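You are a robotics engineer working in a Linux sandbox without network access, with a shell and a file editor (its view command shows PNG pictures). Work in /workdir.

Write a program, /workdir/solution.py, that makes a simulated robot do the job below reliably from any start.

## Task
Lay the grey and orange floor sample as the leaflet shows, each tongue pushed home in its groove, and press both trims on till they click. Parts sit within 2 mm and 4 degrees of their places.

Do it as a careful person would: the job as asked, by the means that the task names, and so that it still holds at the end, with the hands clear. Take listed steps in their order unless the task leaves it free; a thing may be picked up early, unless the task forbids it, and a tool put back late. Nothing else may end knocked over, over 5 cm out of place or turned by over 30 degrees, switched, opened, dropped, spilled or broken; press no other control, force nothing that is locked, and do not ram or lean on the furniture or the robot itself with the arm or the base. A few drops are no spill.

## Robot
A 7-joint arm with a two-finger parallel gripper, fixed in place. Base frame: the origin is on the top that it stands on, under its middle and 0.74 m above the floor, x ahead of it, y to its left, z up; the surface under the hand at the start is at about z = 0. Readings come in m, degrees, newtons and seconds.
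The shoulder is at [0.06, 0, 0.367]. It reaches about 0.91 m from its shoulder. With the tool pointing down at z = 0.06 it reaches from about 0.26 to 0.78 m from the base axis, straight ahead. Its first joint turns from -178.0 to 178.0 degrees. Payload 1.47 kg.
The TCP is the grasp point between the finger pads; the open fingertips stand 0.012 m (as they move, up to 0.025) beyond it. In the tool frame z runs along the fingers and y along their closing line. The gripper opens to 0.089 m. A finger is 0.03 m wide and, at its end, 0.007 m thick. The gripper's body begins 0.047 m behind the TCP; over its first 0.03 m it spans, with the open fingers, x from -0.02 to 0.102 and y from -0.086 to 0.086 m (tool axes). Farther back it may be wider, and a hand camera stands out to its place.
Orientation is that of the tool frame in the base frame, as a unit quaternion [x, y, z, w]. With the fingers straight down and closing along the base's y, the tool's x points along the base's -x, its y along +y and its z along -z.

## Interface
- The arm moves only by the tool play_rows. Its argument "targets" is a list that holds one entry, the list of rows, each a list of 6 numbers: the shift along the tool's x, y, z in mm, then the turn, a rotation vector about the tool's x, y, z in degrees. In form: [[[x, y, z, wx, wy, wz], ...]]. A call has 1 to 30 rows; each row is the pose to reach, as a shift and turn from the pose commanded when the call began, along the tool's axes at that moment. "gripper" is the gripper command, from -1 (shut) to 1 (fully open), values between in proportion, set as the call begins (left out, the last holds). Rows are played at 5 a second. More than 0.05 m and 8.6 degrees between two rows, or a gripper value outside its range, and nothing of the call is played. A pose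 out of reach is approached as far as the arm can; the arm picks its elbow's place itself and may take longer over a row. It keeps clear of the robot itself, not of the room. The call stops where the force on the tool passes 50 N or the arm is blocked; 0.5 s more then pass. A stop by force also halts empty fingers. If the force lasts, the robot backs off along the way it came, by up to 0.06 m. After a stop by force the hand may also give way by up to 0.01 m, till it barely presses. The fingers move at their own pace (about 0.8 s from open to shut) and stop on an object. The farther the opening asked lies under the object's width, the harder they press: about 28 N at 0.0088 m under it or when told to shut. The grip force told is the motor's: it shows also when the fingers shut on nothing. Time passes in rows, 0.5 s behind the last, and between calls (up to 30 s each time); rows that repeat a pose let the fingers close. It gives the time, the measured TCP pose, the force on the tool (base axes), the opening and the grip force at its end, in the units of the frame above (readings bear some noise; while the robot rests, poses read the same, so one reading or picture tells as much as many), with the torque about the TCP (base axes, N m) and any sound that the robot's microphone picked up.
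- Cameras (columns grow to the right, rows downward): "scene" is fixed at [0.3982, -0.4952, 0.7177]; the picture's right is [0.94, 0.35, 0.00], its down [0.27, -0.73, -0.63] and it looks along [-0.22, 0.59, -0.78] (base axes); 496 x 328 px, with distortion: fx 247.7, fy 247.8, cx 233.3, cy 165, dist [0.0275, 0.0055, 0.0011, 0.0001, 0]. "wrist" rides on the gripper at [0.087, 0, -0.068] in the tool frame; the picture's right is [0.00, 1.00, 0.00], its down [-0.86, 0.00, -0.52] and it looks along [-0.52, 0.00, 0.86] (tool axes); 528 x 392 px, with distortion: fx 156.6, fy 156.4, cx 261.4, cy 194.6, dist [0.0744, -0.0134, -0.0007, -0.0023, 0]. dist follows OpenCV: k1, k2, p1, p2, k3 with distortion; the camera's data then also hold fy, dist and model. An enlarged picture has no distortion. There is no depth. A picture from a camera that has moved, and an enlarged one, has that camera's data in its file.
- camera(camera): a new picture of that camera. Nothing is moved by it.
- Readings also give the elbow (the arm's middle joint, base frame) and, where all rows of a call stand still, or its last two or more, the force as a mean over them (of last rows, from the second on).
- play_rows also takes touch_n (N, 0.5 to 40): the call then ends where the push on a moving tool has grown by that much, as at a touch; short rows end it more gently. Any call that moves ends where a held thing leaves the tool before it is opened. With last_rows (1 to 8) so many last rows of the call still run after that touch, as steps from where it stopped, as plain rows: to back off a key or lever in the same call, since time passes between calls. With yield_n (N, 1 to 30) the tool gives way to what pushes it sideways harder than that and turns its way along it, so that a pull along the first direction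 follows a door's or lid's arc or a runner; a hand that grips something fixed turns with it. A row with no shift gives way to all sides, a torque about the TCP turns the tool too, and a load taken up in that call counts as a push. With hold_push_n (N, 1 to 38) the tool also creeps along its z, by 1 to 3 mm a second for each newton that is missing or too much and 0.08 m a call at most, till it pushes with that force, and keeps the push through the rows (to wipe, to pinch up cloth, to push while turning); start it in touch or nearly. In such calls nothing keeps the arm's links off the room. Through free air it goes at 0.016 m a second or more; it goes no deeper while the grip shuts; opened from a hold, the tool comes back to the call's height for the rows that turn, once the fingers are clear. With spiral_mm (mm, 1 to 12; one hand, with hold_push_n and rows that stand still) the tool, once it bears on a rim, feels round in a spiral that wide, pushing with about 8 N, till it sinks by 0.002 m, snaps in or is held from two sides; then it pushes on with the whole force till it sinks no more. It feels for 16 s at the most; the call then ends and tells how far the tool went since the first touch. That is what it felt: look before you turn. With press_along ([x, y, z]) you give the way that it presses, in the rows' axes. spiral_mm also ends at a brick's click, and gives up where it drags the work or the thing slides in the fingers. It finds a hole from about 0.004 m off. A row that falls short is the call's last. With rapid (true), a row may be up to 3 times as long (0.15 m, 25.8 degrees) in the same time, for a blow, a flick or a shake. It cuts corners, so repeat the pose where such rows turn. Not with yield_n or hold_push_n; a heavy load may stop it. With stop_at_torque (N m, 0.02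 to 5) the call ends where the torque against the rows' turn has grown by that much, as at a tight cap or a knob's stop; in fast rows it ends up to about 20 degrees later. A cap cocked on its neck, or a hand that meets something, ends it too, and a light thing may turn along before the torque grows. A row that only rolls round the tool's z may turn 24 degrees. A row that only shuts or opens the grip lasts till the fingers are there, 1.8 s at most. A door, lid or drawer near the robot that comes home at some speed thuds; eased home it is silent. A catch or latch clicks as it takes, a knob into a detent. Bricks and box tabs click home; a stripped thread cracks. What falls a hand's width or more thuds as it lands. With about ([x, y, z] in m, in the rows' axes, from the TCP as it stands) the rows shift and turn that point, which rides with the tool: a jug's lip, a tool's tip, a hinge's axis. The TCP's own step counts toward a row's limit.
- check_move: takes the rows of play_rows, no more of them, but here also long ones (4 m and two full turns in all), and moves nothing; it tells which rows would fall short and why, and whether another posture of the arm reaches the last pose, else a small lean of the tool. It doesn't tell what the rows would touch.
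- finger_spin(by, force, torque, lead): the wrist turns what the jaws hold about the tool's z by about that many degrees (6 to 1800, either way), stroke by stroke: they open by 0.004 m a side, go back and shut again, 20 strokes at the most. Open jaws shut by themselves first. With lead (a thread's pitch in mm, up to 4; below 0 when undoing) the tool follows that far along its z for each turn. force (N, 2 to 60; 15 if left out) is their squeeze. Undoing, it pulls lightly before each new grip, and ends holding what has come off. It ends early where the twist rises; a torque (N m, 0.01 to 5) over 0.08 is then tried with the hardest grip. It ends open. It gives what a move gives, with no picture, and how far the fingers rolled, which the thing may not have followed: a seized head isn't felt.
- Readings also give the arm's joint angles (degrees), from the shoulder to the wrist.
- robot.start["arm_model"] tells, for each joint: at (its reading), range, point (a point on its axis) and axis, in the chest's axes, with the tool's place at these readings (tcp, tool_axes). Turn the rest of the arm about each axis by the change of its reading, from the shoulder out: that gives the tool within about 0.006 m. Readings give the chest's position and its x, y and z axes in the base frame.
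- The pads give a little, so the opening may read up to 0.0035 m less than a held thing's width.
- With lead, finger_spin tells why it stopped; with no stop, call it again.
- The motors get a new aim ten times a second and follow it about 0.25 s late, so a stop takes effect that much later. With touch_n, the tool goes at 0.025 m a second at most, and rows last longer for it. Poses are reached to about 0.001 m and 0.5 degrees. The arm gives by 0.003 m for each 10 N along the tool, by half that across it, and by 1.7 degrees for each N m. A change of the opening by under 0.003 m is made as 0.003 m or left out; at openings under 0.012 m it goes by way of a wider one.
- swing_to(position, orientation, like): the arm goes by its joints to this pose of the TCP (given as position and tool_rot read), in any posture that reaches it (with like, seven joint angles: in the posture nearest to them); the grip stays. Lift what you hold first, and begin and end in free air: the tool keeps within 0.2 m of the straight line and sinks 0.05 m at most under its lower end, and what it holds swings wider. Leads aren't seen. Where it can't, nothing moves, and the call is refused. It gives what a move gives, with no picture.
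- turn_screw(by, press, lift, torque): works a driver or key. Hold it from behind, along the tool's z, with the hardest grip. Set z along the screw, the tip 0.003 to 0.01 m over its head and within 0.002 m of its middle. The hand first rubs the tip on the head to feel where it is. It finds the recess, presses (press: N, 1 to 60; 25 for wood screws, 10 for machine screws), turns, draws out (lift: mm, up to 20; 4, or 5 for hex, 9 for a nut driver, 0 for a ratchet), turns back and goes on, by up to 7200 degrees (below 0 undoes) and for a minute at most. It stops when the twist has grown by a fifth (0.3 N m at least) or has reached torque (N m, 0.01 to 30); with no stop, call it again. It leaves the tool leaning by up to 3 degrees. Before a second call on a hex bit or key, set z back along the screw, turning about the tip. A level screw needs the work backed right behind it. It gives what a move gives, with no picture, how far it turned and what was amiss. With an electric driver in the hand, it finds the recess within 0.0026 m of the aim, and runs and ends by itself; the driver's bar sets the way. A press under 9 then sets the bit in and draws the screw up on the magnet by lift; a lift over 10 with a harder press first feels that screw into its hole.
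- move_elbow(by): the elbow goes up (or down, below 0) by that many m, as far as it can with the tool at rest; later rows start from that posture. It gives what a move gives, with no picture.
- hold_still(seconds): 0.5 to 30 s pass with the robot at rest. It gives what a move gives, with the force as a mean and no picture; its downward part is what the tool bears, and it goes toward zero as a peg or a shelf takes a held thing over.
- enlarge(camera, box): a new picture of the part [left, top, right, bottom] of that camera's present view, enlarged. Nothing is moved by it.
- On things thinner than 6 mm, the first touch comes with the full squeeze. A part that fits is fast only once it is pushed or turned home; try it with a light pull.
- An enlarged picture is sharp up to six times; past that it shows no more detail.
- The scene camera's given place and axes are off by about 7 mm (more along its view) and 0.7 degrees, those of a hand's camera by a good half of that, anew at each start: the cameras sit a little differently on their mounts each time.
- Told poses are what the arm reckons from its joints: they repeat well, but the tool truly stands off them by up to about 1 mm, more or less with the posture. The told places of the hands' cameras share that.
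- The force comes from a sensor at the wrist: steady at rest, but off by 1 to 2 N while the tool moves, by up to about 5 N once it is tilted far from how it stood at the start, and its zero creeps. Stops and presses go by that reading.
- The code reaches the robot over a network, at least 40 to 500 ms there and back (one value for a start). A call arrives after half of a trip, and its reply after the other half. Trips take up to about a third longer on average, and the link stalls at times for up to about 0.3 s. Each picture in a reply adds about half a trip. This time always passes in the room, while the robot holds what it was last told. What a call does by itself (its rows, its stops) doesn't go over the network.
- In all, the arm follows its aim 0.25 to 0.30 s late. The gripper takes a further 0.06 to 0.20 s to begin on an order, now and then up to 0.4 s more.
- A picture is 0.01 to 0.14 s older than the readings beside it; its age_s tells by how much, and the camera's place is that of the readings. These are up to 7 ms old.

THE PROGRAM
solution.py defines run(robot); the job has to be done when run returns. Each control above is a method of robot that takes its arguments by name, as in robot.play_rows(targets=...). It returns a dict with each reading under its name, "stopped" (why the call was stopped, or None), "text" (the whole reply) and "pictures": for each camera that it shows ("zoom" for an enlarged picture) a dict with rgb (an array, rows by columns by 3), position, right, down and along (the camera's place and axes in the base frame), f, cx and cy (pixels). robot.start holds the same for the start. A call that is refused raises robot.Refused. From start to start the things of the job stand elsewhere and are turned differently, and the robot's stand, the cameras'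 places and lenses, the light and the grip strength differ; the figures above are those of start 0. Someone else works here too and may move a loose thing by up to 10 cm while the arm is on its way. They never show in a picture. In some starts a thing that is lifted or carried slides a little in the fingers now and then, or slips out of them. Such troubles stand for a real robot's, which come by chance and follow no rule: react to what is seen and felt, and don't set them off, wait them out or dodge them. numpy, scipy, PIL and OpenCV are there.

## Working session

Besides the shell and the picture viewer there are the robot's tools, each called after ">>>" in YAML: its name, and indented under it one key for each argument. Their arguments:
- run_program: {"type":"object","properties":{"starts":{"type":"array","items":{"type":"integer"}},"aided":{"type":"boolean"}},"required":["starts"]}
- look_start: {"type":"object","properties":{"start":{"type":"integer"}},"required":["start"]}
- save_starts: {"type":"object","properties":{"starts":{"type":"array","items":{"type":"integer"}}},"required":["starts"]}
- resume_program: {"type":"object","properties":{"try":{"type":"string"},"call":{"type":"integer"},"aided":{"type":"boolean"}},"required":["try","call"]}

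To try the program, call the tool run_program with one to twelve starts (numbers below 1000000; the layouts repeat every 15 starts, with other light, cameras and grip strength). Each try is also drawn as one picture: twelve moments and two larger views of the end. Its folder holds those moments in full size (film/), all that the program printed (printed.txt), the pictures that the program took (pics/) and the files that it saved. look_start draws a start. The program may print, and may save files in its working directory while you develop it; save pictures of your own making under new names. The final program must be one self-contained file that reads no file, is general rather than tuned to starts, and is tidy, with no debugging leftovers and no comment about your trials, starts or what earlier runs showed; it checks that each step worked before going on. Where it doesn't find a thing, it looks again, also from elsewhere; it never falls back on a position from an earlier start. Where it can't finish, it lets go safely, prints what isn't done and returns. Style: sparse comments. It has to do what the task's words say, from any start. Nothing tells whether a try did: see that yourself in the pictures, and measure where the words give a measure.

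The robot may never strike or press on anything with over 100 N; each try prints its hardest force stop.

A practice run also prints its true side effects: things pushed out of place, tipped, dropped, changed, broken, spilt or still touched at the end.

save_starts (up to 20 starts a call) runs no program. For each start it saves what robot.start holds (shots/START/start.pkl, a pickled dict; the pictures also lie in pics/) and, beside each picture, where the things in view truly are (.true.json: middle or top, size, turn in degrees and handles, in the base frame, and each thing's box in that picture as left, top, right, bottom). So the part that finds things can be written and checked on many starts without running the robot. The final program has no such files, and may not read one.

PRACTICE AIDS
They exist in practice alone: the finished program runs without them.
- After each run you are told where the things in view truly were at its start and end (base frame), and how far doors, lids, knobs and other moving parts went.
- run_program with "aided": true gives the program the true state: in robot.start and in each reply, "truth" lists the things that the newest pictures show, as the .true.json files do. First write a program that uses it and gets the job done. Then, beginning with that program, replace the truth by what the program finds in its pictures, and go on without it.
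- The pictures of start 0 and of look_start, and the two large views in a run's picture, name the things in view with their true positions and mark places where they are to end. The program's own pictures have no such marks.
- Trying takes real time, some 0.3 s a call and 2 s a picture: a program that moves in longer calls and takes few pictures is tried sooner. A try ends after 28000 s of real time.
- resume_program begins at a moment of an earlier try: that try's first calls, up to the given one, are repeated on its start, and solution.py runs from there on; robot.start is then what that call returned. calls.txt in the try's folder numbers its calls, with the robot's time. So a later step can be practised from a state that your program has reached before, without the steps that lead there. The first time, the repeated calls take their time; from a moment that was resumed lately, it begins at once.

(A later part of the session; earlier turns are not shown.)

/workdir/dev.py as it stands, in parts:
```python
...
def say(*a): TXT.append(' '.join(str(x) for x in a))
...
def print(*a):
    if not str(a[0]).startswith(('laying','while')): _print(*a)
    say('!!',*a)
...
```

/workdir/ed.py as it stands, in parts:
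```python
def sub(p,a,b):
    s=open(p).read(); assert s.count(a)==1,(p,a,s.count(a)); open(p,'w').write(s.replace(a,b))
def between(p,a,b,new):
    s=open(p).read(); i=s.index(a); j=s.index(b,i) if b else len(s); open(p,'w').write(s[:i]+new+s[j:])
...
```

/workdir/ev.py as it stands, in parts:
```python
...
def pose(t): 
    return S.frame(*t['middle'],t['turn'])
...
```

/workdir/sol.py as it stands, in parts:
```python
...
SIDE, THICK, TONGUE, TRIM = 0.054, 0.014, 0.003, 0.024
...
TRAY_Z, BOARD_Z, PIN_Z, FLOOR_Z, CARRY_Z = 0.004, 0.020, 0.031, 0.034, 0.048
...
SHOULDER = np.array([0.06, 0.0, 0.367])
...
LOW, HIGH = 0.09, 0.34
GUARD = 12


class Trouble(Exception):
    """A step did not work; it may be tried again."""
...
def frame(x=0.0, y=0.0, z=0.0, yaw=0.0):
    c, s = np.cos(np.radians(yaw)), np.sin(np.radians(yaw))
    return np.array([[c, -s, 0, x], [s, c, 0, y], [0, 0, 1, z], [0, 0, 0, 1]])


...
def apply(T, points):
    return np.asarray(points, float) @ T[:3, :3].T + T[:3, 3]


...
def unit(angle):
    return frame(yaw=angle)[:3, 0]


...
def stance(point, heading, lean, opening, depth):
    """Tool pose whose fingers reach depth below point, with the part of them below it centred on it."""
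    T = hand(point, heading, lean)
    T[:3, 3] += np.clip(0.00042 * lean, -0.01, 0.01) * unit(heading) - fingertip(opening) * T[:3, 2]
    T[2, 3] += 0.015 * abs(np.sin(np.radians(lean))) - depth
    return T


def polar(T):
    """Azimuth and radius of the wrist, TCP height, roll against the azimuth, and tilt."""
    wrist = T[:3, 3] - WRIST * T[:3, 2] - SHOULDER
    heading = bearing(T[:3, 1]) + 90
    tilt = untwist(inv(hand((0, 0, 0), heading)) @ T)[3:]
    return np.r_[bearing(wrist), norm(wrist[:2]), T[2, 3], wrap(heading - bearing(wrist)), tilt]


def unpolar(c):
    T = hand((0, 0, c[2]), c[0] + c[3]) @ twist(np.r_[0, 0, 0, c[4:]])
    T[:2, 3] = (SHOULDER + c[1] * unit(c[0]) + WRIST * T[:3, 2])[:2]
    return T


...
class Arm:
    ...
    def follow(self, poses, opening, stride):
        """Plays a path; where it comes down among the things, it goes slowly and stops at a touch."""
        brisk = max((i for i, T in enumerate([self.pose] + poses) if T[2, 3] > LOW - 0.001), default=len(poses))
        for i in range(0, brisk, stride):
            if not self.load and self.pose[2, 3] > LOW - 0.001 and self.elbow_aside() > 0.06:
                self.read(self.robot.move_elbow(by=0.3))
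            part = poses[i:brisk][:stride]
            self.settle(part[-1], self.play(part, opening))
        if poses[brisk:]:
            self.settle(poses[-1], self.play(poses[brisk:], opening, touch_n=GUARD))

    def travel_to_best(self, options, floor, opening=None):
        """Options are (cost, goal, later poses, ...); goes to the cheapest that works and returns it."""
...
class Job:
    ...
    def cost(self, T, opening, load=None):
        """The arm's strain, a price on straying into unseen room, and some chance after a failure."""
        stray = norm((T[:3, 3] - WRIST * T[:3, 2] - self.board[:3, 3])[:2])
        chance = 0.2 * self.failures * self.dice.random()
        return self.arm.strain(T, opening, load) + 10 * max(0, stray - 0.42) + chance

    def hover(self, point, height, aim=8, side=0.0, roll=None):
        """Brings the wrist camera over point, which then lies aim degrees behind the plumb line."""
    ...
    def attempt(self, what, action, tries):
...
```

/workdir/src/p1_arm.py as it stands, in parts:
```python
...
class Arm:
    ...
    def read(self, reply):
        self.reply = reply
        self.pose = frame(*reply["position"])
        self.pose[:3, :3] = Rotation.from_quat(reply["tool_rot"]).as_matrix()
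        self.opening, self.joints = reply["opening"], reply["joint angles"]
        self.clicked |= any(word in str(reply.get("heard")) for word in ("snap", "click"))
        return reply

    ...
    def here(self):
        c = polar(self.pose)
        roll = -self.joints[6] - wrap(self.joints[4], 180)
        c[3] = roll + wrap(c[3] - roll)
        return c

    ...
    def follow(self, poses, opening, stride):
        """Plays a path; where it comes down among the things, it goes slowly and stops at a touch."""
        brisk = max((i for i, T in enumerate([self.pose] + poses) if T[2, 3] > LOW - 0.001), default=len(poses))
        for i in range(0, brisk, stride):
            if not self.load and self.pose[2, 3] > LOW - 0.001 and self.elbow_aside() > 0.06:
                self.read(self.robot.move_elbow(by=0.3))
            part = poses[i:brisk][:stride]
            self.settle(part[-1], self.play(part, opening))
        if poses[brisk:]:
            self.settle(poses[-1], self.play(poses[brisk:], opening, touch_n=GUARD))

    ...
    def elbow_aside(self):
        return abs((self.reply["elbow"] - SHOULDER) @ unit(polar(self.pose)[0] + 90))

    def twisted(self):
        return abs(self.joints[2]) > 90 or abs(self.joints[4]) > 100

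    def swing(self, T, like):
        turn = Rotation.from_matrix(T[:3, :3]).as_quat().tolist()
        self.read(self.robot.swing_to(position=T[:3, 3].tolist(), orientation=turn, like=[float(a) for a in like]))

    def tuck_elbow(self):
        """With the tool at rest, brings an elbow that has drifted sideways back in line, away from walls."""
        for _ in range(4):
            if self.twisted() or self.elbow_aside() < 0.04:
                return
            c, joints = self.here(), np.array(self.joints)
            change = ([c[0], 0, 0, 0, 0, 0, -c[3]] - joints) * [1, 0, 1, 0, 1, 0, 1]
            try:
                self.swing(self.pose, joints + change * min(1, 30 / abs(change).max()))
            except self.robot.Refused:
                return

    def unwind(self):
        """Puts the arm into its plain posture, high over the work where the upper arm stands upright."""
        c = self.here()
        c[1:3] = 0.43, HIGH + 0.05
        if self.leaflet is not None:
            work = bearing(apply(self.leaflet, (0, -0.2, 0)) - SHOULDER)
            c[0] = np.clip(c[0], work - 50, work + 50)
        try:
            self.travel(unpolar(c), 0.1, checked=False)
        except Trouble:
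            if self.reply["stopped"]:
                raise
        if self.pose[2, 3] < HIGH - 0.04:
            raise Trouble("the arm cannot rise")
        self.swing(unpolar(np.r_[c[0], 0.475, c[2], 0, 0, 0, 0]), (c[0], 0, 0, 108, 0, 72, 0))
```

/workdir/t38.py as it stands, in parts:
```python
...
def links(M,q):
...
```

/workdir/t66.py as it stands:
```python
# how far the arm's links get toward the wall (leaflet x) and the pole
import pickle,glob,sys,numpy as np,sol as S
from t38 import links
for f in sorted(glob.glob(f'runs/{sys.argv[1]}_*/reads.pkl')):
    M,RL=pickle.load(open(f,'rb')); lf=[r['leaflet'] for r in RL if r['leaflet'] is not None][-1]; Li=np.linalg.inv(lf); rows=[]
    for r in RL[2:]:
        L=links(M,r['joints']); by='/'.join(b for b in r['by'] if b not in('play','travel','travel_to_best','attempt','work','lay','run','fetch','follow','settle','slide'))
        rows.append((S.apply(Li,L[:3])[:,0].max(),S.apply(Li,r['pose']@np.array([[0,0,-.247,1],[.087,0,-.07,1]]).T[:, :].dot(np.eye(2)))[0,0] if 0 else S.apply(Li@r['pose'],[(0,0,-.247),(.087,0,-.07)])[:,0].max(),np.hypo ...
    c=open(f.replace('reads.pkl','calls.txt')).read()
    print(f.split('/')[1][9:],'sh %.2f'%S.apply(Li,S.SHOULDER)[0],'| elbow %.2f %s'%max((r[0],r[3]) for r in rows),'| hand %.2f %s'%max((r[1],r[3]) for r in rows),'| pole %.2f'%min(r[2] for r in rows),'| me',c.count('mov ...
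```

```bash
cd /workdir && cat > t70.py <<'EOF'
import pickle,glob,sys,numpy as np,sol as S
np.set_printoptions(precision=2,suppress=True,linewidth=200)
rows=[]
for f in sorted(glob.glob(f'runs/{sys.argv[1]}_*/reads.pkl')):
    M,RL=pickle.load(open(f,'rb'))
    asd=lambda r:abs((r['elbow']-S.SHOULDER)@S.unit(S.polar(r['pose'])[0]+90))
    for p,r in zip(RL,RL[1:]):
        if r['by'][0]=='follow': rows.append(('me',asd(p),asd(r),*S.polar(r['pose'])[1:3],*r['joints'][1:5]))
        if r['by'][0]=='swing' and r['by'][1]=='tuck_elbow': rows.append(('sw',asd(p),asd(r),*S.polar(r['pose'])[1:3],*r['joints'][1:5]))
for k in('me','sw'):
    A=np.array([r[1:] for r in rows if r[0]==k]); print(k,len(A),'before',np.percentile(A[:,0],[10,50,90,100]),'after',np.percentile(A[:,1],[10,50,90,100]))
    print(A[np.argsort(-A[:,1])[:25]])
EOF
python t70.py 042
```

```text
me 39 before [0.06 0.07 0.11 0.22] after [0.03 0.05 0.06 0.07]
[[  0.09   0.07   0.3    0.21 -25.   -33.5  160.7  -10.4 ]
 [  0.09   0.07   0.28   0.16 -21.3  -42.1  165.8  -28.9 ]
 [  0.22   0.07   0.4    0.34 -18.9   44.9  128.1   14.4 ]
 [  0.09   0.06   0.37   0.3  -21.2  -34.5  137.8   -2.5 ]
 [  0.08   0.06   0.42   0.33  16.   132.2  127.   -12.9 ]
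 [  0.08   0.06   0.39   0.17  12.    77.8  143.8  -20.3 ]
 [  0.08   0.06   0.39   0.22  12.6  115.8  142.6  -16.4 ]
 [  0.08   0.06   0.38   0.22  12.8  118.2  143.4  -16.6 ]
 [  0.13   0.06   0.46   0.13  21.4   32.4  130.9  -20.6 ]
 [  0.07   0.06   0.58   0.29  27.8   35.5   91.3  -17.1 ]
 [  0.1    0.06   0.45   0.17  16.2   42.9  131.4  -18.2 ]
 [  0.07   0.06   0.36   0.09  22.2   38.5  148.9   20.5 ]
 [  0.08   0.06   0.28   0.17 -19.7  -34.4  166.3  -17.  ]
 [  0.07   0.05   0.43   0.19  32.8   36.2  101.5  150.8 ]
 [  0.08   0.05   0.33   0.2  -17.2   38.4  153.9   17.9 ]
 [  0.07   0.05   0.39   0.16  29.7   38.7  115.5  135.9 ]
 [  0.07   0.05   0.42   0.2   31.2   36.   103.3  152.8 ]
 [  0.14   0.05   0.49   0.14  23.1   28.   123.4  -16.9 ]
 [  0.07   0.05   0.61   0.21  35.5   24.9   90.8  -17.  ]
 [  0.08   0.05   0.42   0.33  14.2  137.9  127.2  -10.8 ]
 [  0.07   0.05   0.36   0.13  12.9  -49.3  151.     1.7 ]
 [  0.07   0.05   0.25   0.15 -22.4  -26.5  171.5  -19.4 ]
 [  0.07   0.05   0.46   0.14  19.5   28.   129.8  -16.9 ]
 [  0.07   0.05   0.26   0.11 -13.5  -41.1  171.5   -2.5 ]
 [  0.12   0.04   0.43   0.13  16.3   31.6  136.8  -17.2 ]]
sw 52 before [0.04 0.05 0.06 0.09] after [0.   0.01 0.02 0.03]
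[[  0.08   0.03   0.37   0.22 -12.    31.2  146.4    8.9 ]
 [  0.09   0.03   0.35   0.32 -22.7  -13.7  138.7    4.5 ]
 [  0.06   0.02   0.4    0.22  -6.6  -44.5  141.4   -6.9 ]
 [  0.06   0.02   0.36   0.23 -12.7  -18.1  147.9   -5.8 ]
 [  0.06   0.02   0.28   0.14 -13.5  -17.1  167.2   -9.2 ]
 [  0.06   0.02   0.29   0.14 -11.4  -18.5  165.8   -8.3 ]
 [  0.06   0.02   0.35   0.31 -22.7   -7.3  141.7    7.9 ]
 [  0.05   0.02   0.31   0.16  -9.7  -19.3  160.1   -6.4 ]
 [  0.05   0.02   0.39   0.23  -7.7   23.2  141.9    4.2 ]
 [  0.04   0.02   0.39   0.23  -6.9   24.1  141.2    3.6 ]
 [  0.06   0.01   0.62   0.33  30.     9.2   75.6   -4.7 ]
 [  0.05   0.01   0.24   0.14 -24.1   -5.5  173.5    6.  ]
 [  0.05   0.01   0.63   0.18  41.2    7.1   86.     7.3 ]
 [  0.06   0.01   0.24   0.13 -19.8   -7.   175.6   -5.8 ]
 [  0.05   0.01   0.35   0.31 -21.6   -4.   140.5    8.  ]
 [  0.06   0.01   0.34   0.22 -14.4    6.8  151.4    2.2 ]
 [  0.05   0.01   0.35   0.31 -22.3   -4.   141.     7.1 ]
 [  0.04   0.01   0.36   0.22 -12.2   -8.1  149.2   -2.7 ]
 [  0.05   0.01   0.35   0.22 -13.5   -6.1  150.4   -1.9 ]
 [  0.05   0.01   0.66   0.34  41.2    6.    56.3   -3.7 ]
 [  0.05   0.01   0.35   0.22 -13.5    6.7  150.4    2.1 ]
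 [  0.05   0.01   0.66   0.33  40.6    5.1   59.3   -3.1 ]
 [  0.05   0.01   0.66   0.33  40.5    5.3   59.5   -3.3 ]
 [  0.06   0.01   0.41   0.08  19.4   -3.5  141.6    2.4 ]
 [  0.05   0.01   0.24   0.15 -24.    -3.6  174.2   -3.  ]]
```

```bash
cd /workdir && cat > t71.py <<'EOF'
import pickle,glob,numpy as np,sol as S
from scipy.spatial.transform import Rotation as R
np.set_printoptions(precision=3,suppress=True,linewidth=200)
M,RL=pickle.load(open(glob.glob('runs/042_*/reads.pkl')[0],'rb'))
def fk(q):
    T=np.eye(4); P=np.array(M['point'])+[0,0,.367]; A=np.array(M['axis'])
    for i in range(7):
        G=np.eye(4); G[:3,:3]=R.from_rotvec(A[i]/np.linalg.norm(A[i])*(q[i]-M['at'][i]),degrees=True).as_matrix(); G[:3,3]=P[i]-G[:3,:3]@P[i]; T=T@G
    return S.apply(T,np.array(M['tcp'])+[0,0,.367])
a=np.array([-52,-38,-50,170,-42,42,-7.]); b=np.array([-95,-29,5,172,8,33,-41.])
for t in np.linspace(0,1,7): print(fk(a+(b-a)*t))
from t38 import links
print(links(M,[-51.9,-61.9,-74.4,172.9,-70.9,63.6,-37.5]))
EOF
python t71.py; grep -h "nofollow" runs/042_*/log.txt | cut -c1-70 | sed 's/row [0-9, ]*//' | sort | uniq -c | sort -rn | head
```

```text
[ 0.057 -0.258  0.175]
[ 0.057 -0.261  0.184]
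[ 0.058 -0.263  0.19 ]
[ 0.059 -0.265  0.192]
[ 0.059 -0.266  0.191]
[ 0.059 -0.266  0.187]
[ 0.059 -0.265  0.181]
[[-0.1   0.2   0.51]
 [-0.14  0.17  0.52]
 [-0.19  0.12  0.54]
 [-0.04 -0.15  0.39]]
     43     nofollow touch_pose  joint 7 at its end (1 is at the shoulder); s
     30     nofollow pick  joint 7 at its end (1 is at the shoulder); s
     18     nofollow bring  joint 7 at its end (1 is at the shoulder); s
      2     nofollow hover  joint 7 at its end (1 is at the shoulder); s
      1     nofollow hover  joint 2, 7 at its end (1 is at the shoulder)
```

```bash
cd /workdir && cat > e71.py <<'EOF'
from ed import *
sub(A,'''                self.read(self.robot.move_elbow(by=0.3))
''','''                self.read(self.robot.move_elbow(by=0.3))
                if self.elbow_aside() > 0.075:
                    self.tuck_elbow()
''')
between(A,'    def swing(self','    def unwind','''    def swing(self, T, like):
        """Goes to T by the joints, in the posture nearest to like; tells whether there was a way."""
        turn, like = Rotation.from_matrix(T[:3, :3]).as_quat().tolist(), [float(angle) for angle in like]
        try:
            self.read(self.robot.swing_to(position=T[:3, 3].tolist(), orientation=turn, like=like))
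        except self.robot.Refused:
            return False
        return True

    def tuck_elbow(self):
        """With the tool at rest, brings an elbow that has drifted sideways back in line, away from walls."""
        for _ in range(4):
            if self.twisted() or self.elbow_aside() < 0.04:
                return
            c, joints = self.here(), np.array(self.joints)
            change = ([c[0], 0, 0, 0, 0, 0, -c[3]] - joints) * [1, 0, 1, 0, 1, 0, 1]
            if not any(self.swing(self.pose, joints + change * min(1, most / abs(change).max())) for most in (30, 60)):
                return

''')
sub(A,'''        if self.pose[2, 3] < HIGH - 0.04:
            raise Trouble("the arm cannot rise")
        self.swing(unpolar(np.r_[c[0], 0.475, c[2], 0, 0, 0, 0]), (c[0], 0, 0, 108, 0, 72, 0))
''','''        plain = unpolar(np.r_[c[0], 0.475, c[2], 0, 0, 0, 0])
        if self.pose[2, 3] < HIGH - 0.04 or not self.swing(plain, (c[0], 0, 0, 108, 0, 72, 0)):
            raise Trouble("the arm cannot unwind")
''')
EOF
cat ed.py; python e71.py; tail -50 src/p1_arm.py; cat build.sh
```

```text
def sub(p,a,b):
    s=open(p).read(); assert s.count(a)==1,(p,a,s.count(a)); open(p,'w').write(s.replace(a,b))
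def between(p,a,b,new):
    s=open(p).read(); i=s.index(a); j=s.index(b,i) if b else len(s); open(p,'w').write(s[:i]+new+s[j:])
H,A,V,J='src/p0_head.py','src/p1_arm.py','src/p2_view.py','src/p3_job.py'
            if stage == "unwound" and options and not self.load:
                self.unwind()
            for option in options:
                worth_trying = stage != "as it is" or option[0] < options[0][0] + 0.9
                if worth_trying and self.travel(option[1], floor, opening, option[2], stage != "step by step"):
                    return option
        raise Trouble("no way to reach the spot")

    def elbow_aside(self):
        return abs((self.reply["elbow"] - SHOULDER) @ unit(polar(self.pose)[0] + 90))

    def twisted(self):
        return abs(self.joints[2]) > 90 or abs(self.joints[4]) > 100

    def swing(self, T, like):
        """Goes to T by the joints, in the posture nearest to like; tells whether there was a way."""
        turn, like = Rotation.from_matrix(T[:3, :3]).as_quat().tolist(), [float(angle) for angle in like]
        try:
            self.read(self.robot.swing_to(position=T[:3, 3].tolist(), orientation=turn, like=like))
        except self.robot.Refused:
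            return False
        return True

    def tuck_elbow(self):
        """With the tool at rest, brings an elbow that has drifted sideways back in line, away from walls."""
        for _ in range(4):
            if self.twisted() or self.elbow_aside() < 0.04:
                return
            c, joints = self.here(), np.array(self.joints)
            change = ([c[0], 0, 0, 0, 0, 0, -c[3]] - joints) * [1, 0, 1, 0, 1, 0, 1]
            if not any(self.swing(self.pose, joints + change * min(1, most / abs(change).max())) for most in (30, 60)):
                return

    def unwind(self):
        """Puts the arm into its plain posture, high over the work where the upper arm stands upright."""
        c = self.here()
        c[1:3] = 0.43, HIGH + 0.05
        if self.leaflet is not None:
            work = bearing(apply(self.leaflet, (0, -0.2, 0)) - SHOULDER)
            c[0] = np.clip(c[0], work - 50, work + 50)
        try:
            self.travel(unpolar(c), 0.1, checked=False)
        except Trouble:
            if self.reply["stopped"]:
                raise
        plain = unpolar(np.r_[c[0], 0.475, c[2], 0, 0, 0, 0])
        if self.pose[2, 3] < HIGH - 0.04 or not self.swing(plain, (c[0], 0, 0, 108, 0, 72, 0)):
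            raise Trouble("the arm cannot unwind")


#!/bin/bash
cd /workdir; cat src/p*.py > sol.py; cat sol.py $1 > solution.py; python -c "import solution"
```

```bash
cd /workdir && cat > stress.py <<'EOF'

def _work(self):
    self.attempt("finding the board", self.survey, 2)
    arm=self.arm; rg=np.random.default_rng(int(self.robot.start['pictures']['wrist']['f']*1e3))
    trays=apply(arm.leaflet,[(0.26,-0.27,0),(-0.33,-0.27,0)])
    near=min(trays,key=lambda t:norm((t-SHOULDER)[:2]))
    def go():
        p=(near if rg.random()<.75 else trays[rg.integers(2)])+np.r_[rg.uniform(-.11,.11,2),TRAY_Z+THICK]
        if norm((p-SHOULDER)[:2])<.2: return
        roll=(None,40,-40,100,-100)[rg.integers(5)]; m=rg.integers(5)
        say('go',m,p,roll)
        if m==0: self.hover(p,0.38,roll=roll)
        elif m==1: self.hover(p,0.26,8,roll=roll)
        elif m==2: self.hover(p,0.19,side=rg.choice([.07,-.07]))
        elif m==3: self.hover(p,0.19,0,roll=roll)
        else:
            self.hover(p,0.19,0,roll=roll)
            h=rg.uniform(0,360)
            arm.travel_to_best([(self.cost(T,.068)+abs(l)/25,T,()) for t in (0,180) for l in (0,10,-10,18,-18) for T in [frame(z=.075)@stance(p,h+t,l,.057,.012)]],LOW,.068)
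    for i in range(45):
        try: self.attempt('laying stress',go,3)
        except GiveUp as e: say('!! giveup')
Job.work=_work
EOF
cat dev.py stress.py > dev2.py && ./build.sh dev2.py
```

```text
(no output)
```

>>> run_program:
  starts: [221,106,122,125]

```text
start 221: the program ran to its end; ended at 609 s after 503 calls; force stops 0; side effects: none; picture: runs/050_start221/film.png
truly, at the start (base frame, m): sample board middle [0.383, -0.349, 0.017], turned -173.0 degrees; orange floor block middle [0.152, -0.239, 0.011], turned 180.0 degrees; orange floor block middle [0.061, -0.426, 0.011], turned -132.0 degrees; grey floor block middle [0.732, -0.239, 0.011], turned 180.0 degrees; grey floor block middle [0.632, -0.239, 0.011], turned 180.0 degrees; orange floor block middle [0.148, -0.332, 0.011], turned 90.0 degrees; orange floor block middle [0.052, -0.332, 0.011], turned 180.0 degrees; grey floor block middle [0.732, -0.328, 0.011], turned -90.0 degrees; grey floor block middle [0.632, -0.332, 0.011], turned 180.0 degrees; orange floor block middle [0.148, -0.425, 0.011], turned 90.0 degrees; long edge trim middle [0.68, -0.4, 0.011], turned 180.0 degrees; short edge trim middle [0.68, -0.452, 0.011], turned -90.0 degrees; block tray middle [0.1, -0.33, 0.006], turned 180.0 degrees; floor sample leaflet middle [0.356, -0.6, 0.133], turned 179.0 degrees
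truly, at the end (base frame, m): sample board middle [0.383, -0.349, 0.017], turned -173.0 degrees; orange floor block middle [0.152, -0.239, 0.011], turned 180.0 degrees; orange floor block middle [0.061, -0.426, 0.011], turned -132.0 degrees; grey floor block middle [0.732, -0.239, 0.011], turned 180.0 degrees; grey floor block middle [0.632, -0.239, 0.011], turned 180.0 degrees; orange floor block middle [0.148, -0.332, 0.011], turned 90.0 degrees; orange floor block middle [0.052, -0.332, 0.011], turned 180.0 degrees; grey floor block middle [0.732, -0.328, 0.011], turned -90.0 degrees; grey floor block middle [0.632, -0.332, 0.011], turned 180.0 degrees; orange floor block middle [0.148, -0.425, 0.011], turned 90.0 degrees; long edge trim middle [0.68, -0.4, 0.011], turned 180.0 degrees; short edge trim middle [0.68, -0.452, 0.011], turned -90.0 degrees; block tray middle [0.1, -0.33, 0.006], turned 180.0 degrees; floor sample leaflet middle [0.356, -0.6, 0.133], turned 179.0 degrees
The floor sample is laid and both trims have clicked on.
cpu 12

start 106: the program ran to its end; ended at 405 s after 401 calls; force stops 0; side effects: none; picture: runs/050_start106/film.png
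truly, at the start (base frame, m): sample board middle [0.276, 0.337, 0.017], turned -80.0 degrees; orange floor block middle [0.189, 0.102, 0.011], turned -90.0 degrees; orange floor block middle [0.185, 0.002, 0.011], turned 0.0 degrees; grey floor block middle [0.189, 0.682, 0.011], turned -90.0 degrees; grey floor block middle [0.189, 0.582, 0.011], turned -90.0 degrees; orange floor block middle [0.282, 0.098, 0.011], turned 180.0 degrees; orange floor block middle [0.35, 0.004, 0.011], turned -149.0 degrees; grey floor block middle [0.286, 0.708, 0.011], turned -32.0 degrees; grey floor block middle [0.282, 0.582, 0.011], turned -90.0 degrees; orange floor block middle [0.375, 0.098, 0.011], turned 180.0 degrees; long edge trim middle [0.35, 0.63, 0.011], turned -90.0 degrees; short edge trim middle [0.402, 0.63, 0.011], turned 0.0 degrees; trim tray middle [0.28, 0.63, 0.006], turned -90.0 degrees; floor sample leaflet middle [0.555, 0.356, 0.133], turned -91.0 degrees
truly, at the end (base frame, m): sample board middle [0.276, 0.337, 0.017], turned -80.0 degrees; orange floor block middle [0.189, 0.102, 0.011], turned -90.0 degrees; orange floor block middle [0.185, 0.002, 0.011], turned 0.0 degrees; grey floor block middle [0.189, 0.682, 0.011], turned -90.0 degrees; grey floor block middle [0.189, 0.582, 0.011], turned -90.0 degrees; orange floor block middle [0.282, 0.098, 0.011], turned 180.0 degrees; orange floor block middle [0.35, 0.004, 0.011], turned -149.0 degrees; grey floor block middle [0.286, 0.708, 0.011], turned -32.0 degrees; grey floor block middle [0.282, 0.582, 0.011], turned -90.0 degrees; orange floor block middle [0.375, 0.098, 0.011], turned 180.0 degrees; long edge trim middle [0.35, 0.63, 0.011], turned -90.0 degrees; short edge trim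 middle [0.402, 0.63, 0.011], turned 0.0 degrees; block tray middle [0.28, 0.05, 0.006], turned -90.0 degrees; floor sample leaflet middle [0.555, 0.356, 0.133], turned -91.0 degrees
The floor sample is laid and both trims have clicked on.
cpu 11

start 122: the program ran to its end; ended at 541 s after 522 calls; force stops 0; side effects: none; picture: runs/050_start122/film.png
truly, at the start (base frame, m): sample board middle [0.508, 0.01, 0.017], turned -133.0 degrees; orange floor block middle [0.276, -0.061, 0.011], turned -135.0 degrees; orange floor block middle [0.242, -0.188, 0.011], turned 94.0 degrees; grey floor block middle [0.686, 0.349, 0.011], turned -135.0 degrees; grey floor block middle [0.615, 0.278, 0.011], turned -135.0 degrees; orange floor block middle [0.339, -0.13, 0.011], turned 135.0 degrees; orange floor block middle [0.294, -0.264, 0.011], turned -28.0 degrees; grey floor block middle [0.774, 0.307, 0.011], turned -67.0 degrees; grey floor block middle [0.681, 0.212, 0.011], turned -135.0 degrees; orange floor block middle [0.405, -0.195, 0.011], turned 135.0 degrees; long edge trim middle [0.764, 0.198, 0.011], turned -135.0 degrees; short edge trim middle [0.8, 0.162, 0.011], turned -45.0 degrees; floor sample leaflet middle [0.688, -0.156, 0.133], turned -135.0 degrees; block tray middle [0.304, -0.163, 0.006], turned -135.0 degrees
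truly, at the end (base frame, m): sample board middle [0.508, 0.01, 0.017], turned -133.0 degrees; orange floor block middle [0.276, -0.061, 0.011], turned -135.0 degrees; orange floor block middle [0.242, -0.188, 0.011], turned 94.0 degrees; grey floor block middle [0.686, 0.349, 0.011], turned -135.0 degrees; grey floor block middle [0.615, 0.278, 0.011], turned -135.0 degrees; orange floor block middle [0.339, -0.13, 0.011], turned 135.0 degrees; orange floor block middle [0.294, -0.264, 0.011], turned -28.0 degrees; grey floor block middle [0.774, 0.307, 0.011], turned -67.0 degrees; grey floor block middle [0.681, 0.212, 0.011], turned -135.0 degrees; orange floor block middle [0.405, -0.195, 0.011], turned 135.0 degrees; long edge trim middle [0.764, 0.198, 0.011], turned -135.0 degrees; short edge trim middle [0.8, 0.162, 0.011], turned -45.0 degrees; trim tray middle [0.714, 0.248, 0.006], turned -135.0 degrees
The floor sample is laid and both trims have clicked on.
cpu 12

start 125: the program ran to its end; ended at 384 s after 376 calls; force stops 0; side effects: none; picture: runs/050_start125/film.png
truly, at the start (base frame, m): sample board middle [0.387, -0.3, 0.017], turned 179.0 degrees; orange floor block middle [0.152, -0.189, 0.011], turned 180.0 degrees; orange floor block middle [0.042, -0.253, 0.011], turned 7.0 degrees; grey floor block middle [0.732, -0.189, 0.011], turned 180.0 degrees; grey floor block middle [0.632, -0.189, 0.011], turned 180.0 degrees; orange floor block middle [0.148, -0.282, 0.011], turned 90.0 degrees; orange floor block middle [0.027, -0.338, 0.011], turned 115.0 degrees; grey floor block middle [0.749, -0.281, 0.011], turned -144.0 degrees; grey floor block middle [0.632, -0.282, 0.011], turned 180.0 degrees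; orange floor block middle [0.148, -0.375, 0.011], turned 90.0 degrees; long edge trim middle [0.68, -0.35, 0.011], turned 180.0 degrees; short edge trim middle [0.68, -0.402, 0.011], turned -90.0 degrees; trim tray middle [0.68, -0.28, 0.006], turned 180.0 degrees; floor sample leaflet middle [0.374, -0.55, 0.133], turned 180.0 degrees
truly, at the end (base frame, m): sample board middle [0.387, -0.3, 0.017], turned 179.0 degrees; orange floor block middle [0.152, -0.189, 0.011], turned 180.0 degrees; orange floor block middle [0.042, -0.253, 0.011], turned 7.0 degrees; grey floor block middle [0.732, -0.189, 0.011], turned 180.0 degrees; grey floor block middle [0.632, -0.189, 0.011], turned 180.0 degrees; orange floor block middle [0.148, -0.282, 0.011], turned 90.0 degrees; orange floor block middle [0.027, -0.338, 0.011], turned 115.0 degrees; grey floor block middle [0.749, -0.281, 0.011], turned -144.0 degrees; grey floor block middle [0.632, -0.282, 0.011], turned 180.0 degrees; orange floor block middle [0.148, -0.375, 0.011], turned 90.0 degrees; long edge trim middle [0.68, -0.35, 0.011], turned 180.0 degrees; short edge trim middle [0.68, -0.402, 0.011], turned -90.0 degrees; block tray middle [0.1, -0.28, 0.006], turned 180.0 degrees; teal t-shirt middle [-0.039, -0.569, 0.035], its own corners (two of the hem, then the upper outer ends) [[-0.099, -0.593, 0.001], [-0.048, -0.546, 0.001], [0.067, -0.58, 0.001], [-0.015, -0.608, 0.001]], the middle of its top edge [-0.023, -0.59, 0.077], 17% lying open; floor sample leaflet middle [0.374, -0.55, 0.133], turned 180.0 degrees
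The floor sample is laid and both trims have clicked on.
cpu 10
```

```bash
cd /workdir && python t66.py 050; grep "!!\|STOP" runs/050_*/log.txt | grep -v "is laid" | cut -c1-200; for d in runs/050_*; do echo $d $(grep -c '^go' $d/log.txt) $(grep -c unwind $d/log.txt) $(grep -c nofollow $d/log.txt); done; python t70.py 050 | head -12
```

```text
106 sh 0.37 | elbow 0.51 hover/go/_work | hand 0.41 hover/go/_work | pole 0.16 | me 7 sw 10
122 sh 0.34 | elbow 0.48 hover/go/_work | hand 0.40 hover/go/_work | pole 0.10 | me 6 sw 12
125 sh 0.32 | elbow 0.42 hover/go/_work | hand 0.43 hover/go/_work | pole 0.10 | me 5 sw 8
221 sh 0.31 | elbow 0.50 hover/go/_work | hand 0.45 go/_work | pole 0.05 | me 13 sw 16
runs/050_start106/log.txt:!! laying stress: no way to reach the spot
runs/050_start106/log.txt:!! laying stress: no way to reach the spot
runs/050_start122/log.txt:!! laying stress: no way to reach the spot
runs/050_start106 25 3 81
runs/050_start122 30 3 93
runs/050_start125 27 0 24
runs/050_start221 31 2 63
me 31 before [0.06 0.07 0.08 0.22] after [0.03 0.05 0.06 0.15]
[[  0.16   0.15   0.23   0.14 -38.4  -63.6  172.4  -55.9 ]
 [  0.22   0.07   0.4    0.34 -18.9   45.   128.1   14.5 ]
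 [  0.07   0.06   0.23   0.14 -25.9  -34.7  175.2  -29.8 ]
 [  0.08   0.06   0.43   0.12  19.5   36.1  135.6  -23.1 ]
 [  0.08   0.06   0.25   0.16 -26.1   29.1  171.    22.4 ]
 [  0.07   0.06   0.48   0.13  23.9   29.   125.8  -20.  ]
 [  0.07   0.06   0.36   0.32 -24.    24.7  139.4   -2.  ]
 [  0.08   0.06   0.26   0.14 -19.9  -35.6  170.8  -25.1 ]
 [  0.08   0.05   0.31   0.26 -29.3   20.2  154.5   -1.6 ]
 [  0.07   0.05   0.23   0.14 -26.2   29.1  176.1   25.8 ]
 [  0.08   0.05   0.25   0.15 -22.5  -31.1  172.4  -22.5 ]
```

```bash
cd /workdir && cat > t72.py <<'EOF'
import pickle,glob,sys,numpy as np,sol as S
from t38 import links
np.set_printoptions(precision=2,suppress=True,linewidth=200)
thr=float(sys.argv[2])
for f in sorted(glob.glob(f'runs/{sys.argv[1]}_*/reads.pkl')):
    M,RL=pickle.load(open(f,'rb')); lf=[r['leaflet'] for r in RL if r['leaflet'] is not None][-1]; Li=np.linalg.inv(lf)
    asd=lambda r:abs((r['elbow']-S.SHOULDER)@S.unit(S.polar(r['pose'])[0]+90))
    X=np.array([S.apply(Li,links(M,r['joints'])[:3])[:,0].max() for r in RL]); X[:8]=0
    i=int(X.argmax())
    if X[i]>thr:
        print(f)
        for k in range(i-4,i+4):
            r=RL[k]; print('%.3f aside %.3f'%(X[k],asd(r)),S.polar(r['pose'])[:6],np.round(r['joints']),r['by'][:2])
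EOF
python t72.py 050 0.47
```

```text
runs/050_start106/reads.pkl
0.488 aside 0.022 [  74.06    0.32    0.27 -122.07    0.23   10.96] [ 84. -25. -10. 150. -16.  61. 131.] ['play', 'follow']
0.484 aside 0.021 [  73.95    0.33    0.26 -121.92   -0.46   11.39] [ 84. -24. -10. 150. -16.  61. 131.] ['play', 'settle']
0.504 aside 0.033 [  72.88    0.29    0.22 -109.41    0.2     7.18] [ 85. -28. -15. 161. -18.  50. 121.] ['play', 'follow']
0.503 aside 0.034 [  72.77    0.29    0.22 -108.72    0.16    7.18] [ 85. -28. -15. 161. -18.  50. 120.] ['play', 'settle']
0.507 aside 0.042 [ 70.92   0.25   0.17 -94.82  -0.26   2.63] [ 86. -29. -20. 171. -19.  39. 108.] ['play', 'follow']
0.506 aside 0.040 [ 71.58   0.25   0.17 -95.6   -0.21   3.44] [ 85. -29. -19. 171. -20.  39. 109.] ['play', 'settle']
0.501 aside 0.047 [ 70.71   0.22   0.14 -85.88   0.11  -0.02] [ 87. -28. -24. 178. -23.  30. 100.] ['play', 'follow']
0.501 aside 0.047 [ 70.13   0.22   0.14 -85.31   0.23  -0.03] [ 87. -28. -25. 178. -23.  30. 100.] ['play', 'settle']
runs/050_start122/reads.pkl
0.354 aside 0.005 [  25.42    0.42    0.25 -110.4    -0.27    9.89] [ 40.  -3. -16. 133. -12.  54. 117.] ['play', 'follow']
0.354 aside 0.005 [  25.45    0.42    0.25 -110.36   -0.36    9.98] [ 40.  -3. -16. 133. -12.  54. 117.] ['play', 'settle']
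0.430 aside 0.022 [  23.51    0.36    0.29 -132.13    0.53   13.25] [ 37. -19. -13. 140. -15.  67. 140.] ['play', 'follow']
0.462 aside 0.031 [  22.04    0.34    0.31 -142.     -0.23   14.87] [ 36. -26. -13. 142. -14.  76. 150.] ['play', 'follow']
0.475 aside 0.044 [  14.26    0.31    0.25 -134.16   -0.3     9.91] [ 32. -29. -18. 154. -17.  62. 146.] ['play', 'follow']
0.474 aside 0.058 [   6.43    0.27    0.2  -126.22   -0.26    5.02] [ 28. -29. -25. 165. -22.  48. 142.] ['play', 'follow']
0.442 aside 0.054 [  -1.03    0.24    0.14 -119.38    0.2     0.11] [ 23. -23. -32. 174. -26.  28. 136.] ['play', 'follow']
0.443 aside 0.056 [  -1.29    0.24    0.14 -118.45   -0.08   -0.31] [ 23. -23. -32. 174. -25.  28. 135.] ['play', 'settle']
runs/050_start221/reads.pkl
0.367 aside 0.048 [-83.15   0.23   0.14  33.71  -0.25  -0.26] [-65. -25. -26. 176. -23.  29. -19.] ['play', 'settle']
0.391 aside 0.067 [-89.33   0.23   0.14  68.46   0.11  -0.02] [-64. -27. -36. 175. -31.  31. -49.] ['play', 'follow']
0.390 aside 0.066 [-88.87   0.23   0.14  67.89   0.09  -0.13] [-64. -26. -36. 175. -30.  30. -48.] ['play', 'settle']
0.388 aside 0.065 [-88.87   0.23   0.14  67.89   0.09  -0.13] [-64. -26. -35. 175. -30.  30. -49.] ['follow', 'travel']
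0.501 aside 0.163 [-94.97   0.23   0.14 103.11  -0.47   0.08] [-47. -41. -66. 173. -59.  44. -64.] ['play', 'follow']
0.499 aside 0.162 [-94.66   0.23   0.14 102.69   0.     0.  ] [-46. -40. -66. 172. -58.  44. -64.] ['play', 'settle']
0.489 aside 0.152 [-94.67   0.23   0.14 102.69   0.     0.  ] [-48. -38. -64. 172. -56.  42. -66.] ['follow', 'travel']
0.339 aside 0.026 [-94.64   0.23   0.14 102.55   0.33   0.14] [-84. -24. -15. 176. -13.  28. -94.] ['swing', 'tuck_elbow']
```

```bash
cd /workdir && cat > e72.py <<'EOF'
from ed import *
sub(A,'''            if not self.load and self.pose[2, 3] > LOW - 0.001 and self.elbow_aside() > 0.06:
                self.read(self.robot.move_elbow(by=0.3))
                if self.elbow_aside() > 0.075:
                    self.tuck_elbow()
''','''            if not self.load and self.pose[2, 3] > LOW - 0.001:
                if self.elbow_aside() > 0.06:
                    self.read(self.robot.move_elbow(by=0.3))
                if self.joints[3] > FOLDED or self.elbow_aside() > 0.075:
                    self.tuck_elbow()
''')
sub(H,'GUARD = 12\n','GUARD, FOLDED = 12, 160\n')
EOF
python e72.py; sed -i 's/range(45)/range(70)/' stress.py; cat dev.py stress.py > dev2.py && ./build.sh dev2.py
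```

```text
(no output)
```

>>> run_program:
  starts: [221,11,106,14,13,7]

```text
start 221: the program ran to its end; ended at 971 s after 788 calls; force stops 0; side effects: none; picture: runs/051_start221/film.png
truly, at the start (base frame, m): sample board middle [0.383, -0.349, 0.017], turned -173.0 degrees; orange floor block middle [0.152, -0.239, 0.011], turned 180.0 degrees; orange floor block middle [0.061, -0.426, 0.011], turned -132.0 degrees; grey floor block middle [0.732, -0.239, 0.011], turned 180.0 degrees; grey floor block middle [0.632, -0.239, 0.011], turned 180.0 degrees; orange floor block middle [0.148, -0.332, 0.011], turned 90.0 degrees; orange floor block middle [0.052, -0.332, 0.011], turned 180.0 degrees; grey floor block middle [0.732, -0.328, 0.011], turned -90.0 degrees; grey floor block middle [0.632, -0.332, 0.011], turned 180.0 degrees; orange floor block middle [0.148, -0.425, 0.011], turned 90.0 degrees; long edge trim middle [0.68, -0.4, 0.011], turned 180.0 degrees; short edge trim middle [0.68, -0.452, 0.011], turned -90.0 degrees; block tray middle [0.1, -0.33, 0.006], turned 180.0 degrees; floor sample leaflet middle [0.356, -0.6, 0.133], turned 179.0 degrees
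truly, at the end (base frame, m): sample board middle [0.383, -0.349, 0.017], turned -173.0 degrees; orange floor block middle [0.152, -0.239, 0.011], turned 180.0 degrees; orange floor block middle [0.061, -0.426, 0.011], turned -132.0 degrees; grey floor block middle [0.732, -0.239, 0.011], turned 180.0 degrees; grey floor block middle [0.632, -0.239, 0.011], turned 180.0 degrees; orange floor block middle [0.148, -0.332, 0.011], turned 90.0 degrees; orange floor block middle [0.052, -0.332, 0.011], turned 180.0 degrees; grey floor block middle [0.732, -0.328, 0.011], turned -90.0 degrees; grey floor block middle [0.632, -0.332, 0.011], turned 180.0 degrees; orange floor block middle [0.148, -0.425, 0.011], turned 90.0 degrees; long edge trim middle [0.68, -0.4, 0.011], turned 180.0 degrees; short edge trim middle [0.68, -0.452, 0.011], turned -90.0 degrees; block tray middle [0.1, -0.33, 0.006], turned 180.0 degrees; floor sample leaflet middle [0.356, -0.6, 0.133], turned 179.0 degrees; teal t-shirt middle [-0.039, -0.619, 0.035], its own corners (two of the hem, then the upper outer ends) [[-0.099, -0.643, 0.001], [-0.048, -0.596, 0.001], [0.067, -0.63, 0.001], [-0.015, -0.658, 0.001]], the middle of its top edge [-0.023, -0.64, 0.077], 17% lying open
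The floor sample is laid and both trims have clicked on.
cpu 19

start 11: the program ran to its end; ended at 869 s after 727 calls; force stops 0; side effects: none; picture: runs/051_start11/film.png
truly, at the start (base frame, m): sample board middle [0.383, -0.349, 0.017], turned -173.0 degrees; orange floor block middle [0.152, -0.239, 0.011], turned 180.0 degrees; orange floor block middle [0.061, -0.426, 0.011], turned -132.0 degrees; grey floor block middle [0.732, -0.239, 0.011], turned 180.0 degrees; grey floor block middle [0.632, -0.239, 0.011], turned 180.0 degrees; orange floor block middle [0.148, -0.332, 0.011], turned 90.0 degrees; orange floor block middle [0.052, -0.332, 0.011], turned 180.0 degrees; grey floor block middle [0.732, -0.328, 0.011], turned -90.0 degrees; grey floor block middle [0.632, -0.332, 0.011], turned 180.0 degrees; orange floor block middle [0.148, -0.425, 0.011], turned 90.0 degrees; long edge trim middle [0.68, -0.4, 0.011], turned 180.0 degrees; short edge trim middle [0.68, -0.452, 0.011], turned -90.0 degrees; trim tray middle [0.68, -0.33, 0.006], turned 180.0 degrees
truly, at the end (base frame, m): sample board middle [0.383, -0.349, 0.017], turned -173.0 degrees; orange floor block middle [0.152, -0.239, 0.011], turned 180.0 degrees; orange floor block middle [0.061, -0.426, 0.011], turned -132.0 degrees; grey floor block middle [0.732, -0.239, 0.011], turned 180.0 degrees; grey floor block middle [0.632, -0.239, 0.011], turned 180.0 degrees; orange floor block middle [0.148, -0.332, 0.011], turned 90.0 degrees; orange floor block middle [0.052, -0.332, 0.011], turned 180.0 degrees; grey floor block middle [0.732, -0.328, 0.011], turned -90.0 degrees; grey floor block middle [0.632, -0.332, 0.011], turned 180.0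 degrees; orange floor block middle [0.148, -0.425, 0.011], turned 90.0 degrees; long edge trim middle [0.68, -0.4, 0.011], turned 180.0 degrees; short edge trim middle [0.68, -0.452, 0.011], turned -90.0 degrees; block tray middle [0.1, -0.33, 0.006], turned 180.0 degrees; floor sample leaflet middle [0.356, -0.6, 0.133], turned 179.0 degrees; teal t-shirt middle [-0.039, -0.619, 0.035], its own corners (two of the hem, then the upper outer ends) [[-0.099, -0.643, 0.001], [-0.048, -0.596, 0.001], [0.067, -0.63, 0.001], [-0.015, -0.658, 0.001]], the middle of its top edge [-0.023, -0.64, 0.077], 17% lying open
The floor sample is laid and both trims have clicked on.
cpu 18

start 106: the program ran to its end; ended at 665 s after 687 calls; force stops 0; side effects: none; picture: runs/051_start106/film.png
truly, at the start (base frame, m): sample board middle [0.276, 0.337, 0.017], turned -80.0 degrees; orange floor block middle [0.189, 0.102, 0.011], turned -90.0 degrees; orange floor block middle [0.185, 0.002, 0.011], turned 0.0 degrees; grey floor block middle [0.189, 0.682, 0.011], turned -90.0 degrees; grey floor block middle [0.189, 0.582, 0.011], turned -90.0 degrees; orange floor block middle [0.282, 0.098, 0.011], turned 180.0 degrees; orange floor block middle [0.35, 0.004, 0.011], turned -149.0 degrees; grey floor block middle [0.286, 0.708, 0.011], turned -32.0 degrees; grey floor block middle [0.282, 0.582, 0.011], turned -90.0 degrees; orange floor block middle [0.375, 0.098, 0.011], turned 180.0 degrees; long edge trim middle [0.35, 0.63, 0.011], turned -90.0 degrees; short edge trim middle [0.402, 0.63, 0.011], turned 0.0 degrees; trim tray middle [0.28, 0.63, 0.006], turned -90.0 degrees; floor sample leaflet middle [0.555, 0.356, 0.133], turned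 -91.0 degrees
truly, at the end (base frame, m): sample board middle [0.276, 0.337, 0.017], turned -80.0 degrees; orange floor block middle [0.189, 0.102, 0.011], turned -90.0 degrees; orange floor block middle [0.185, 0.002, 0.011], turned 0.0 degrees; grey floor block middle [0.189, 0.682, 0.011], turned -90.0 degrees; grey floor block middle [0.189, 0.582, 0.011], turned -90.0 degrees; orange floor block middle [0.282, 0.098, 0.011], turned 180.0 degrees; orange floor block middle [0.35, 0.004, 0.011], turned -149.0 degrees; grey floor block middle [0.286, 0.708, 0.011], turned -32.0 degrees; grey floor block middle [0.282, 0.582, 0.011], turned -90.0 degrees; orange floor block middle [0.375, 0.098, 0.011], turned 180.0 degrees; long edge trim middle [0.35, 0.63, 0.011], turned -90.0 degrees; short edge trim middle [0.402, 0.63, 0.011], turned 0.0 degrees; block tray middle [0.28, 0.05, 0.006], turned -90.0 degrees; floor sample leaflet middle [0.555, 0.356, 0.133], turned -91.0 degrees
The floor sample is laid and both trims have clicked on.
cpu 19

start 14: the program ran to its end; ended at 770 s after 764 calls; force stops 0; side effects: none; picture: runs/051_start14/film.png
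truly, at the start (base frame, m): sample board middle [0.327, -0.251, 0.017], turned 88.0 degrees; orange floor block middle [0.102, -0.239, 0.011], turned 180.0 degrees; orange floor block middle [0.002, -0.235, 0.011], turned -90.0 degrees; grey floor block middle [0.687, -0.226, 0.011], turned 179.0 degrees; grey floor block middle [0.587, -0.225, 0.011], turned 179.0 degrees; orange floor block middle [0.098, -0.332, 0.011], turned 90.0 degrees; orange floor block middle [0.01, -0.445, 0.011], turned 60.0 degrees; grey floor block middle [0.7, -0.304, 0.011], turned 12.0 degrees; grey floor block middle [0.585, -0.318, 0.011], turned 179.0 degrees; orange floor block middle [0.098, -0.425, 0.011], turned 90.0 degrees; long edge trim middle [0.633, -0.387, 0.011], turned 179.0 degrees; short edge trim middle [0.632, -0.439, 0.011], turned -91.0 degrees; trim tray middle [0.634, -0.317, 0.006], turned 179.0 degrees
truly, at the end (base frame, m): sample board middle [0.327, -0.251, 0.017], turned 88.0 degrees; orange floor block middle [0.102, -0.239, 0.011], turned 180.0 degrees; orange floor block middle [0.002, -0.235, 0.011], turned -90.0 degrees; grey floor block middle [0.687, -0.226, 0.011], turned 179.0 degrees; grey floor block middle [0.587, -0.225, 0.011], turned 179.0 degrees; orange floor block middle [0.098, -0.332, 0.011], turned 90.0 degrees; orange floor block middle [0.01, -0.445, 0.011], turned 60.0 degrees; grey floor block middle [0.7, -0.304, 0.011], turned 12.0 degrees; grey floor block middle [0.585, -0.318, 0.011], turned 179.0 degrees; orange floor block middle [0.098, -0.425, 0.011], turned 90.0 degrees; long edge trim middle [0.633, -0.387, 0.011], turned 179.0 degrees; short edge trim middle [0.632, -0.439, 0.011], turned -91.0 degrees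; trim tray middle [0.634, -0.317, 0.006], turned 179.0 degrees; floor sample leaflet middle [0.34, -0.6, 0.133], turned 180.0 degrees
The floor sample is laid and both trims have clicked on.
cpu 20

start 13: the program ran to its end; ended at 556 s after 567 calls; force stops 0; side effects: none; picture: runs/051_start13/film.png
truly, at the start (base frame, m): sample board middle [0.379, -0.295, 0.017], turned 178.0 degrees; orange floor block middle [0.152, -0.189, 0.011], turned 180.0 degrees; orange floor block middle [0.052, -0.185, 0.011], turned -90.0 degrees; grey floor block middle [0.732, -0.189, 0.011], turned 180.0 degrees; grey floor block middle [0.632, -0.189, 0.011], turned 180.0 degrees; orange floor block middle [0.148, -0.282, 0.011], turned 90.0 degrees; orange floor block middle [0.055, -0.37, 0.011], turned -109.0 degrees; grey floor block middle [0.732, -0.278, 0.011], turned -90.0 degrees; grey floor block middle [0.632, -0.282, 0.011], turned 180.0 degrees; orange floor block middle [0.148, -0.375, 0.011], turned 90.0 degrees; long edge trim middle [0.68, -0.35, 0.011], turned 180.0 degrees; short edge trim middle [0.68, -0.402, 0.011], turned -90.0 degrees
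truly, at the end (base frame, m): sample board middle [0.379, -0.295, 0.017], turned 178.0 degrees; orange floor block middle [0.152, -0.189, 0.011], turned 180.0 degrees; orange floor block middle [0.052, -0.185, 0.011], turned -90.0 degrees; grey floor block middle [0.732, -0.189, 0.011], turned 180.0 degrees; grey floor block middle [0.632, -0.189, 0.011], turned 180.0 degrees; orange floor block middle [0.148, -0.282, 0.011], turned 90.0 degrees; orange floor block middle [0.055, -0.37, 0.011], turned -109.0 degrees; grey floor block middle [0.732, -0.278, 0.011], turned -90.0 degrees; grey floor block middle [0.632, -0.282, 0.011], turned 180.0 degrees; orange floor block middle [0.148, -0.375, 0.011], turned 90.0 degrees; long edge trim middle [0.68, -0.35, 0.011], turned 180.0 degrees; short edge trim middle [0.68, -0.402, 0.011], turned -90.0 degrees; block tray middle [0.1, -0.28, 0.006], turned 180.0 degrees; teal t-shirt middle [-0.039, -0.569, 0.035], its own corners (two of the hem, then the upper outer ends) [[-0.099, -0.593, 0.001], [-0.048, -0.546, 0.001], [0.067, -0.58, 0.001], [-0.015, -0.608, 0.001]], the middle of its top edge [-0.023, -0.59, 0.077], 17% lying open; floor sample leaflet middle [0.39, -0.55, 0.133], turned 180.0 degrees
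The floor sample is laid and both trims have clicked on.
cpu 16

start 7: the program ran to its end; ended at 786 s after 599 calls; force stops 0; side effects: none; picture: runs/051_start7/film.png
truly, at the start (base frame, m): sample board middle [0.382, -0.248, 0.017], turned 4.0 degrees; orange floor block middle [0.152, -0.189, 0.011], turned 180.0 degrees; orange floor block middle [0.052, -0.185, 0.011], turned -90.0 degrees; grey floor block middle [0.732, -0.189, 0.011], turned 180.0 degrees; grey floor block middle [0.632, -0.189, 0.011], turned 180.0 degrees; orange floor block middle [0.148, -0.282, 0.011], turned 90.0 degrees; orange floor block middle [0.016, -0.35, 0.011], turned 130.0 degrees; grey floor block middle [0.732, -0.278, 0.011], turned -90.0 degrees; grey floor block middle [0.632, -0.282, 0.011], turned 180.0 degrees; orange floor block middle [0.148, -0.375, 0.011], turned 90.0 degrees; long edge trim middle [0.68, -0.35, 0.011], turned 180.0 degrees; short edge trim middle [0.68, -0.402, 0.011], turned -90.0 degrees; floor sample leaflet middle [0.367, -0.555, 0.133], turned -180.0 degrees; block tray middle [0.1, -0.28, 0.006], turned 180.0 degrees
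truly, at the end (base frame, m): sample board middle [0.382, -0.248, 0.017], turned 4.0 degrees; orange floor block middle [0.152, -0.189, 0.011], turned 180.0 degrees; orange floor block middle [0.052, -0.185, 0.011], turned -90.0 degrees; grey floor block middle [0.732, -0.189, 0.011], turned 180.0 degrees; grey floor block middle [0.632, -0.189, 0.011], turned 180.0 degrees; orange floor block middle [0.148, -0.282, 0.011], turned 90.0 degrees; orange floor block middle [0.016, -0.35, 0.011], turned 130.0 degrees; grey floor block middle [0.732, -0.278, 0.011], turned -90.0 degrees; grey floor block middle [0.632, -0.282, 0.011], turned 180.0 degrees; orange floor block middle [0.148, -0.375, 0.011], turned 90.0 degrees; long edge trim middle [0.68, -0.35, 0.011], turned 180.0 degrees; short edge trim middle [0.68, -0.402, 0.011], turned -90.0 degrees; block tray middle [0.1, -0.28, 0.006], turned 180.0 degrees; teal t-shirt middle [-0.039, -0.569, 0.035], its own corners (two of the hem, then the upper outer ends) [[-0.099, -0.593, 0.001], [-0.048, -0.546, 0.001], [0.067, -0.58, 0.001], [-0.015, -0.608, 0.001]], the middle of its top edge [-0.023, -0.59, 0.077], 17% lying open; floor sample leaflet middle [0.367, -0.555, 0.133], turned -180.0 degrees
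The floor sample is laid and both trims have clicked on.
cpu 17
```

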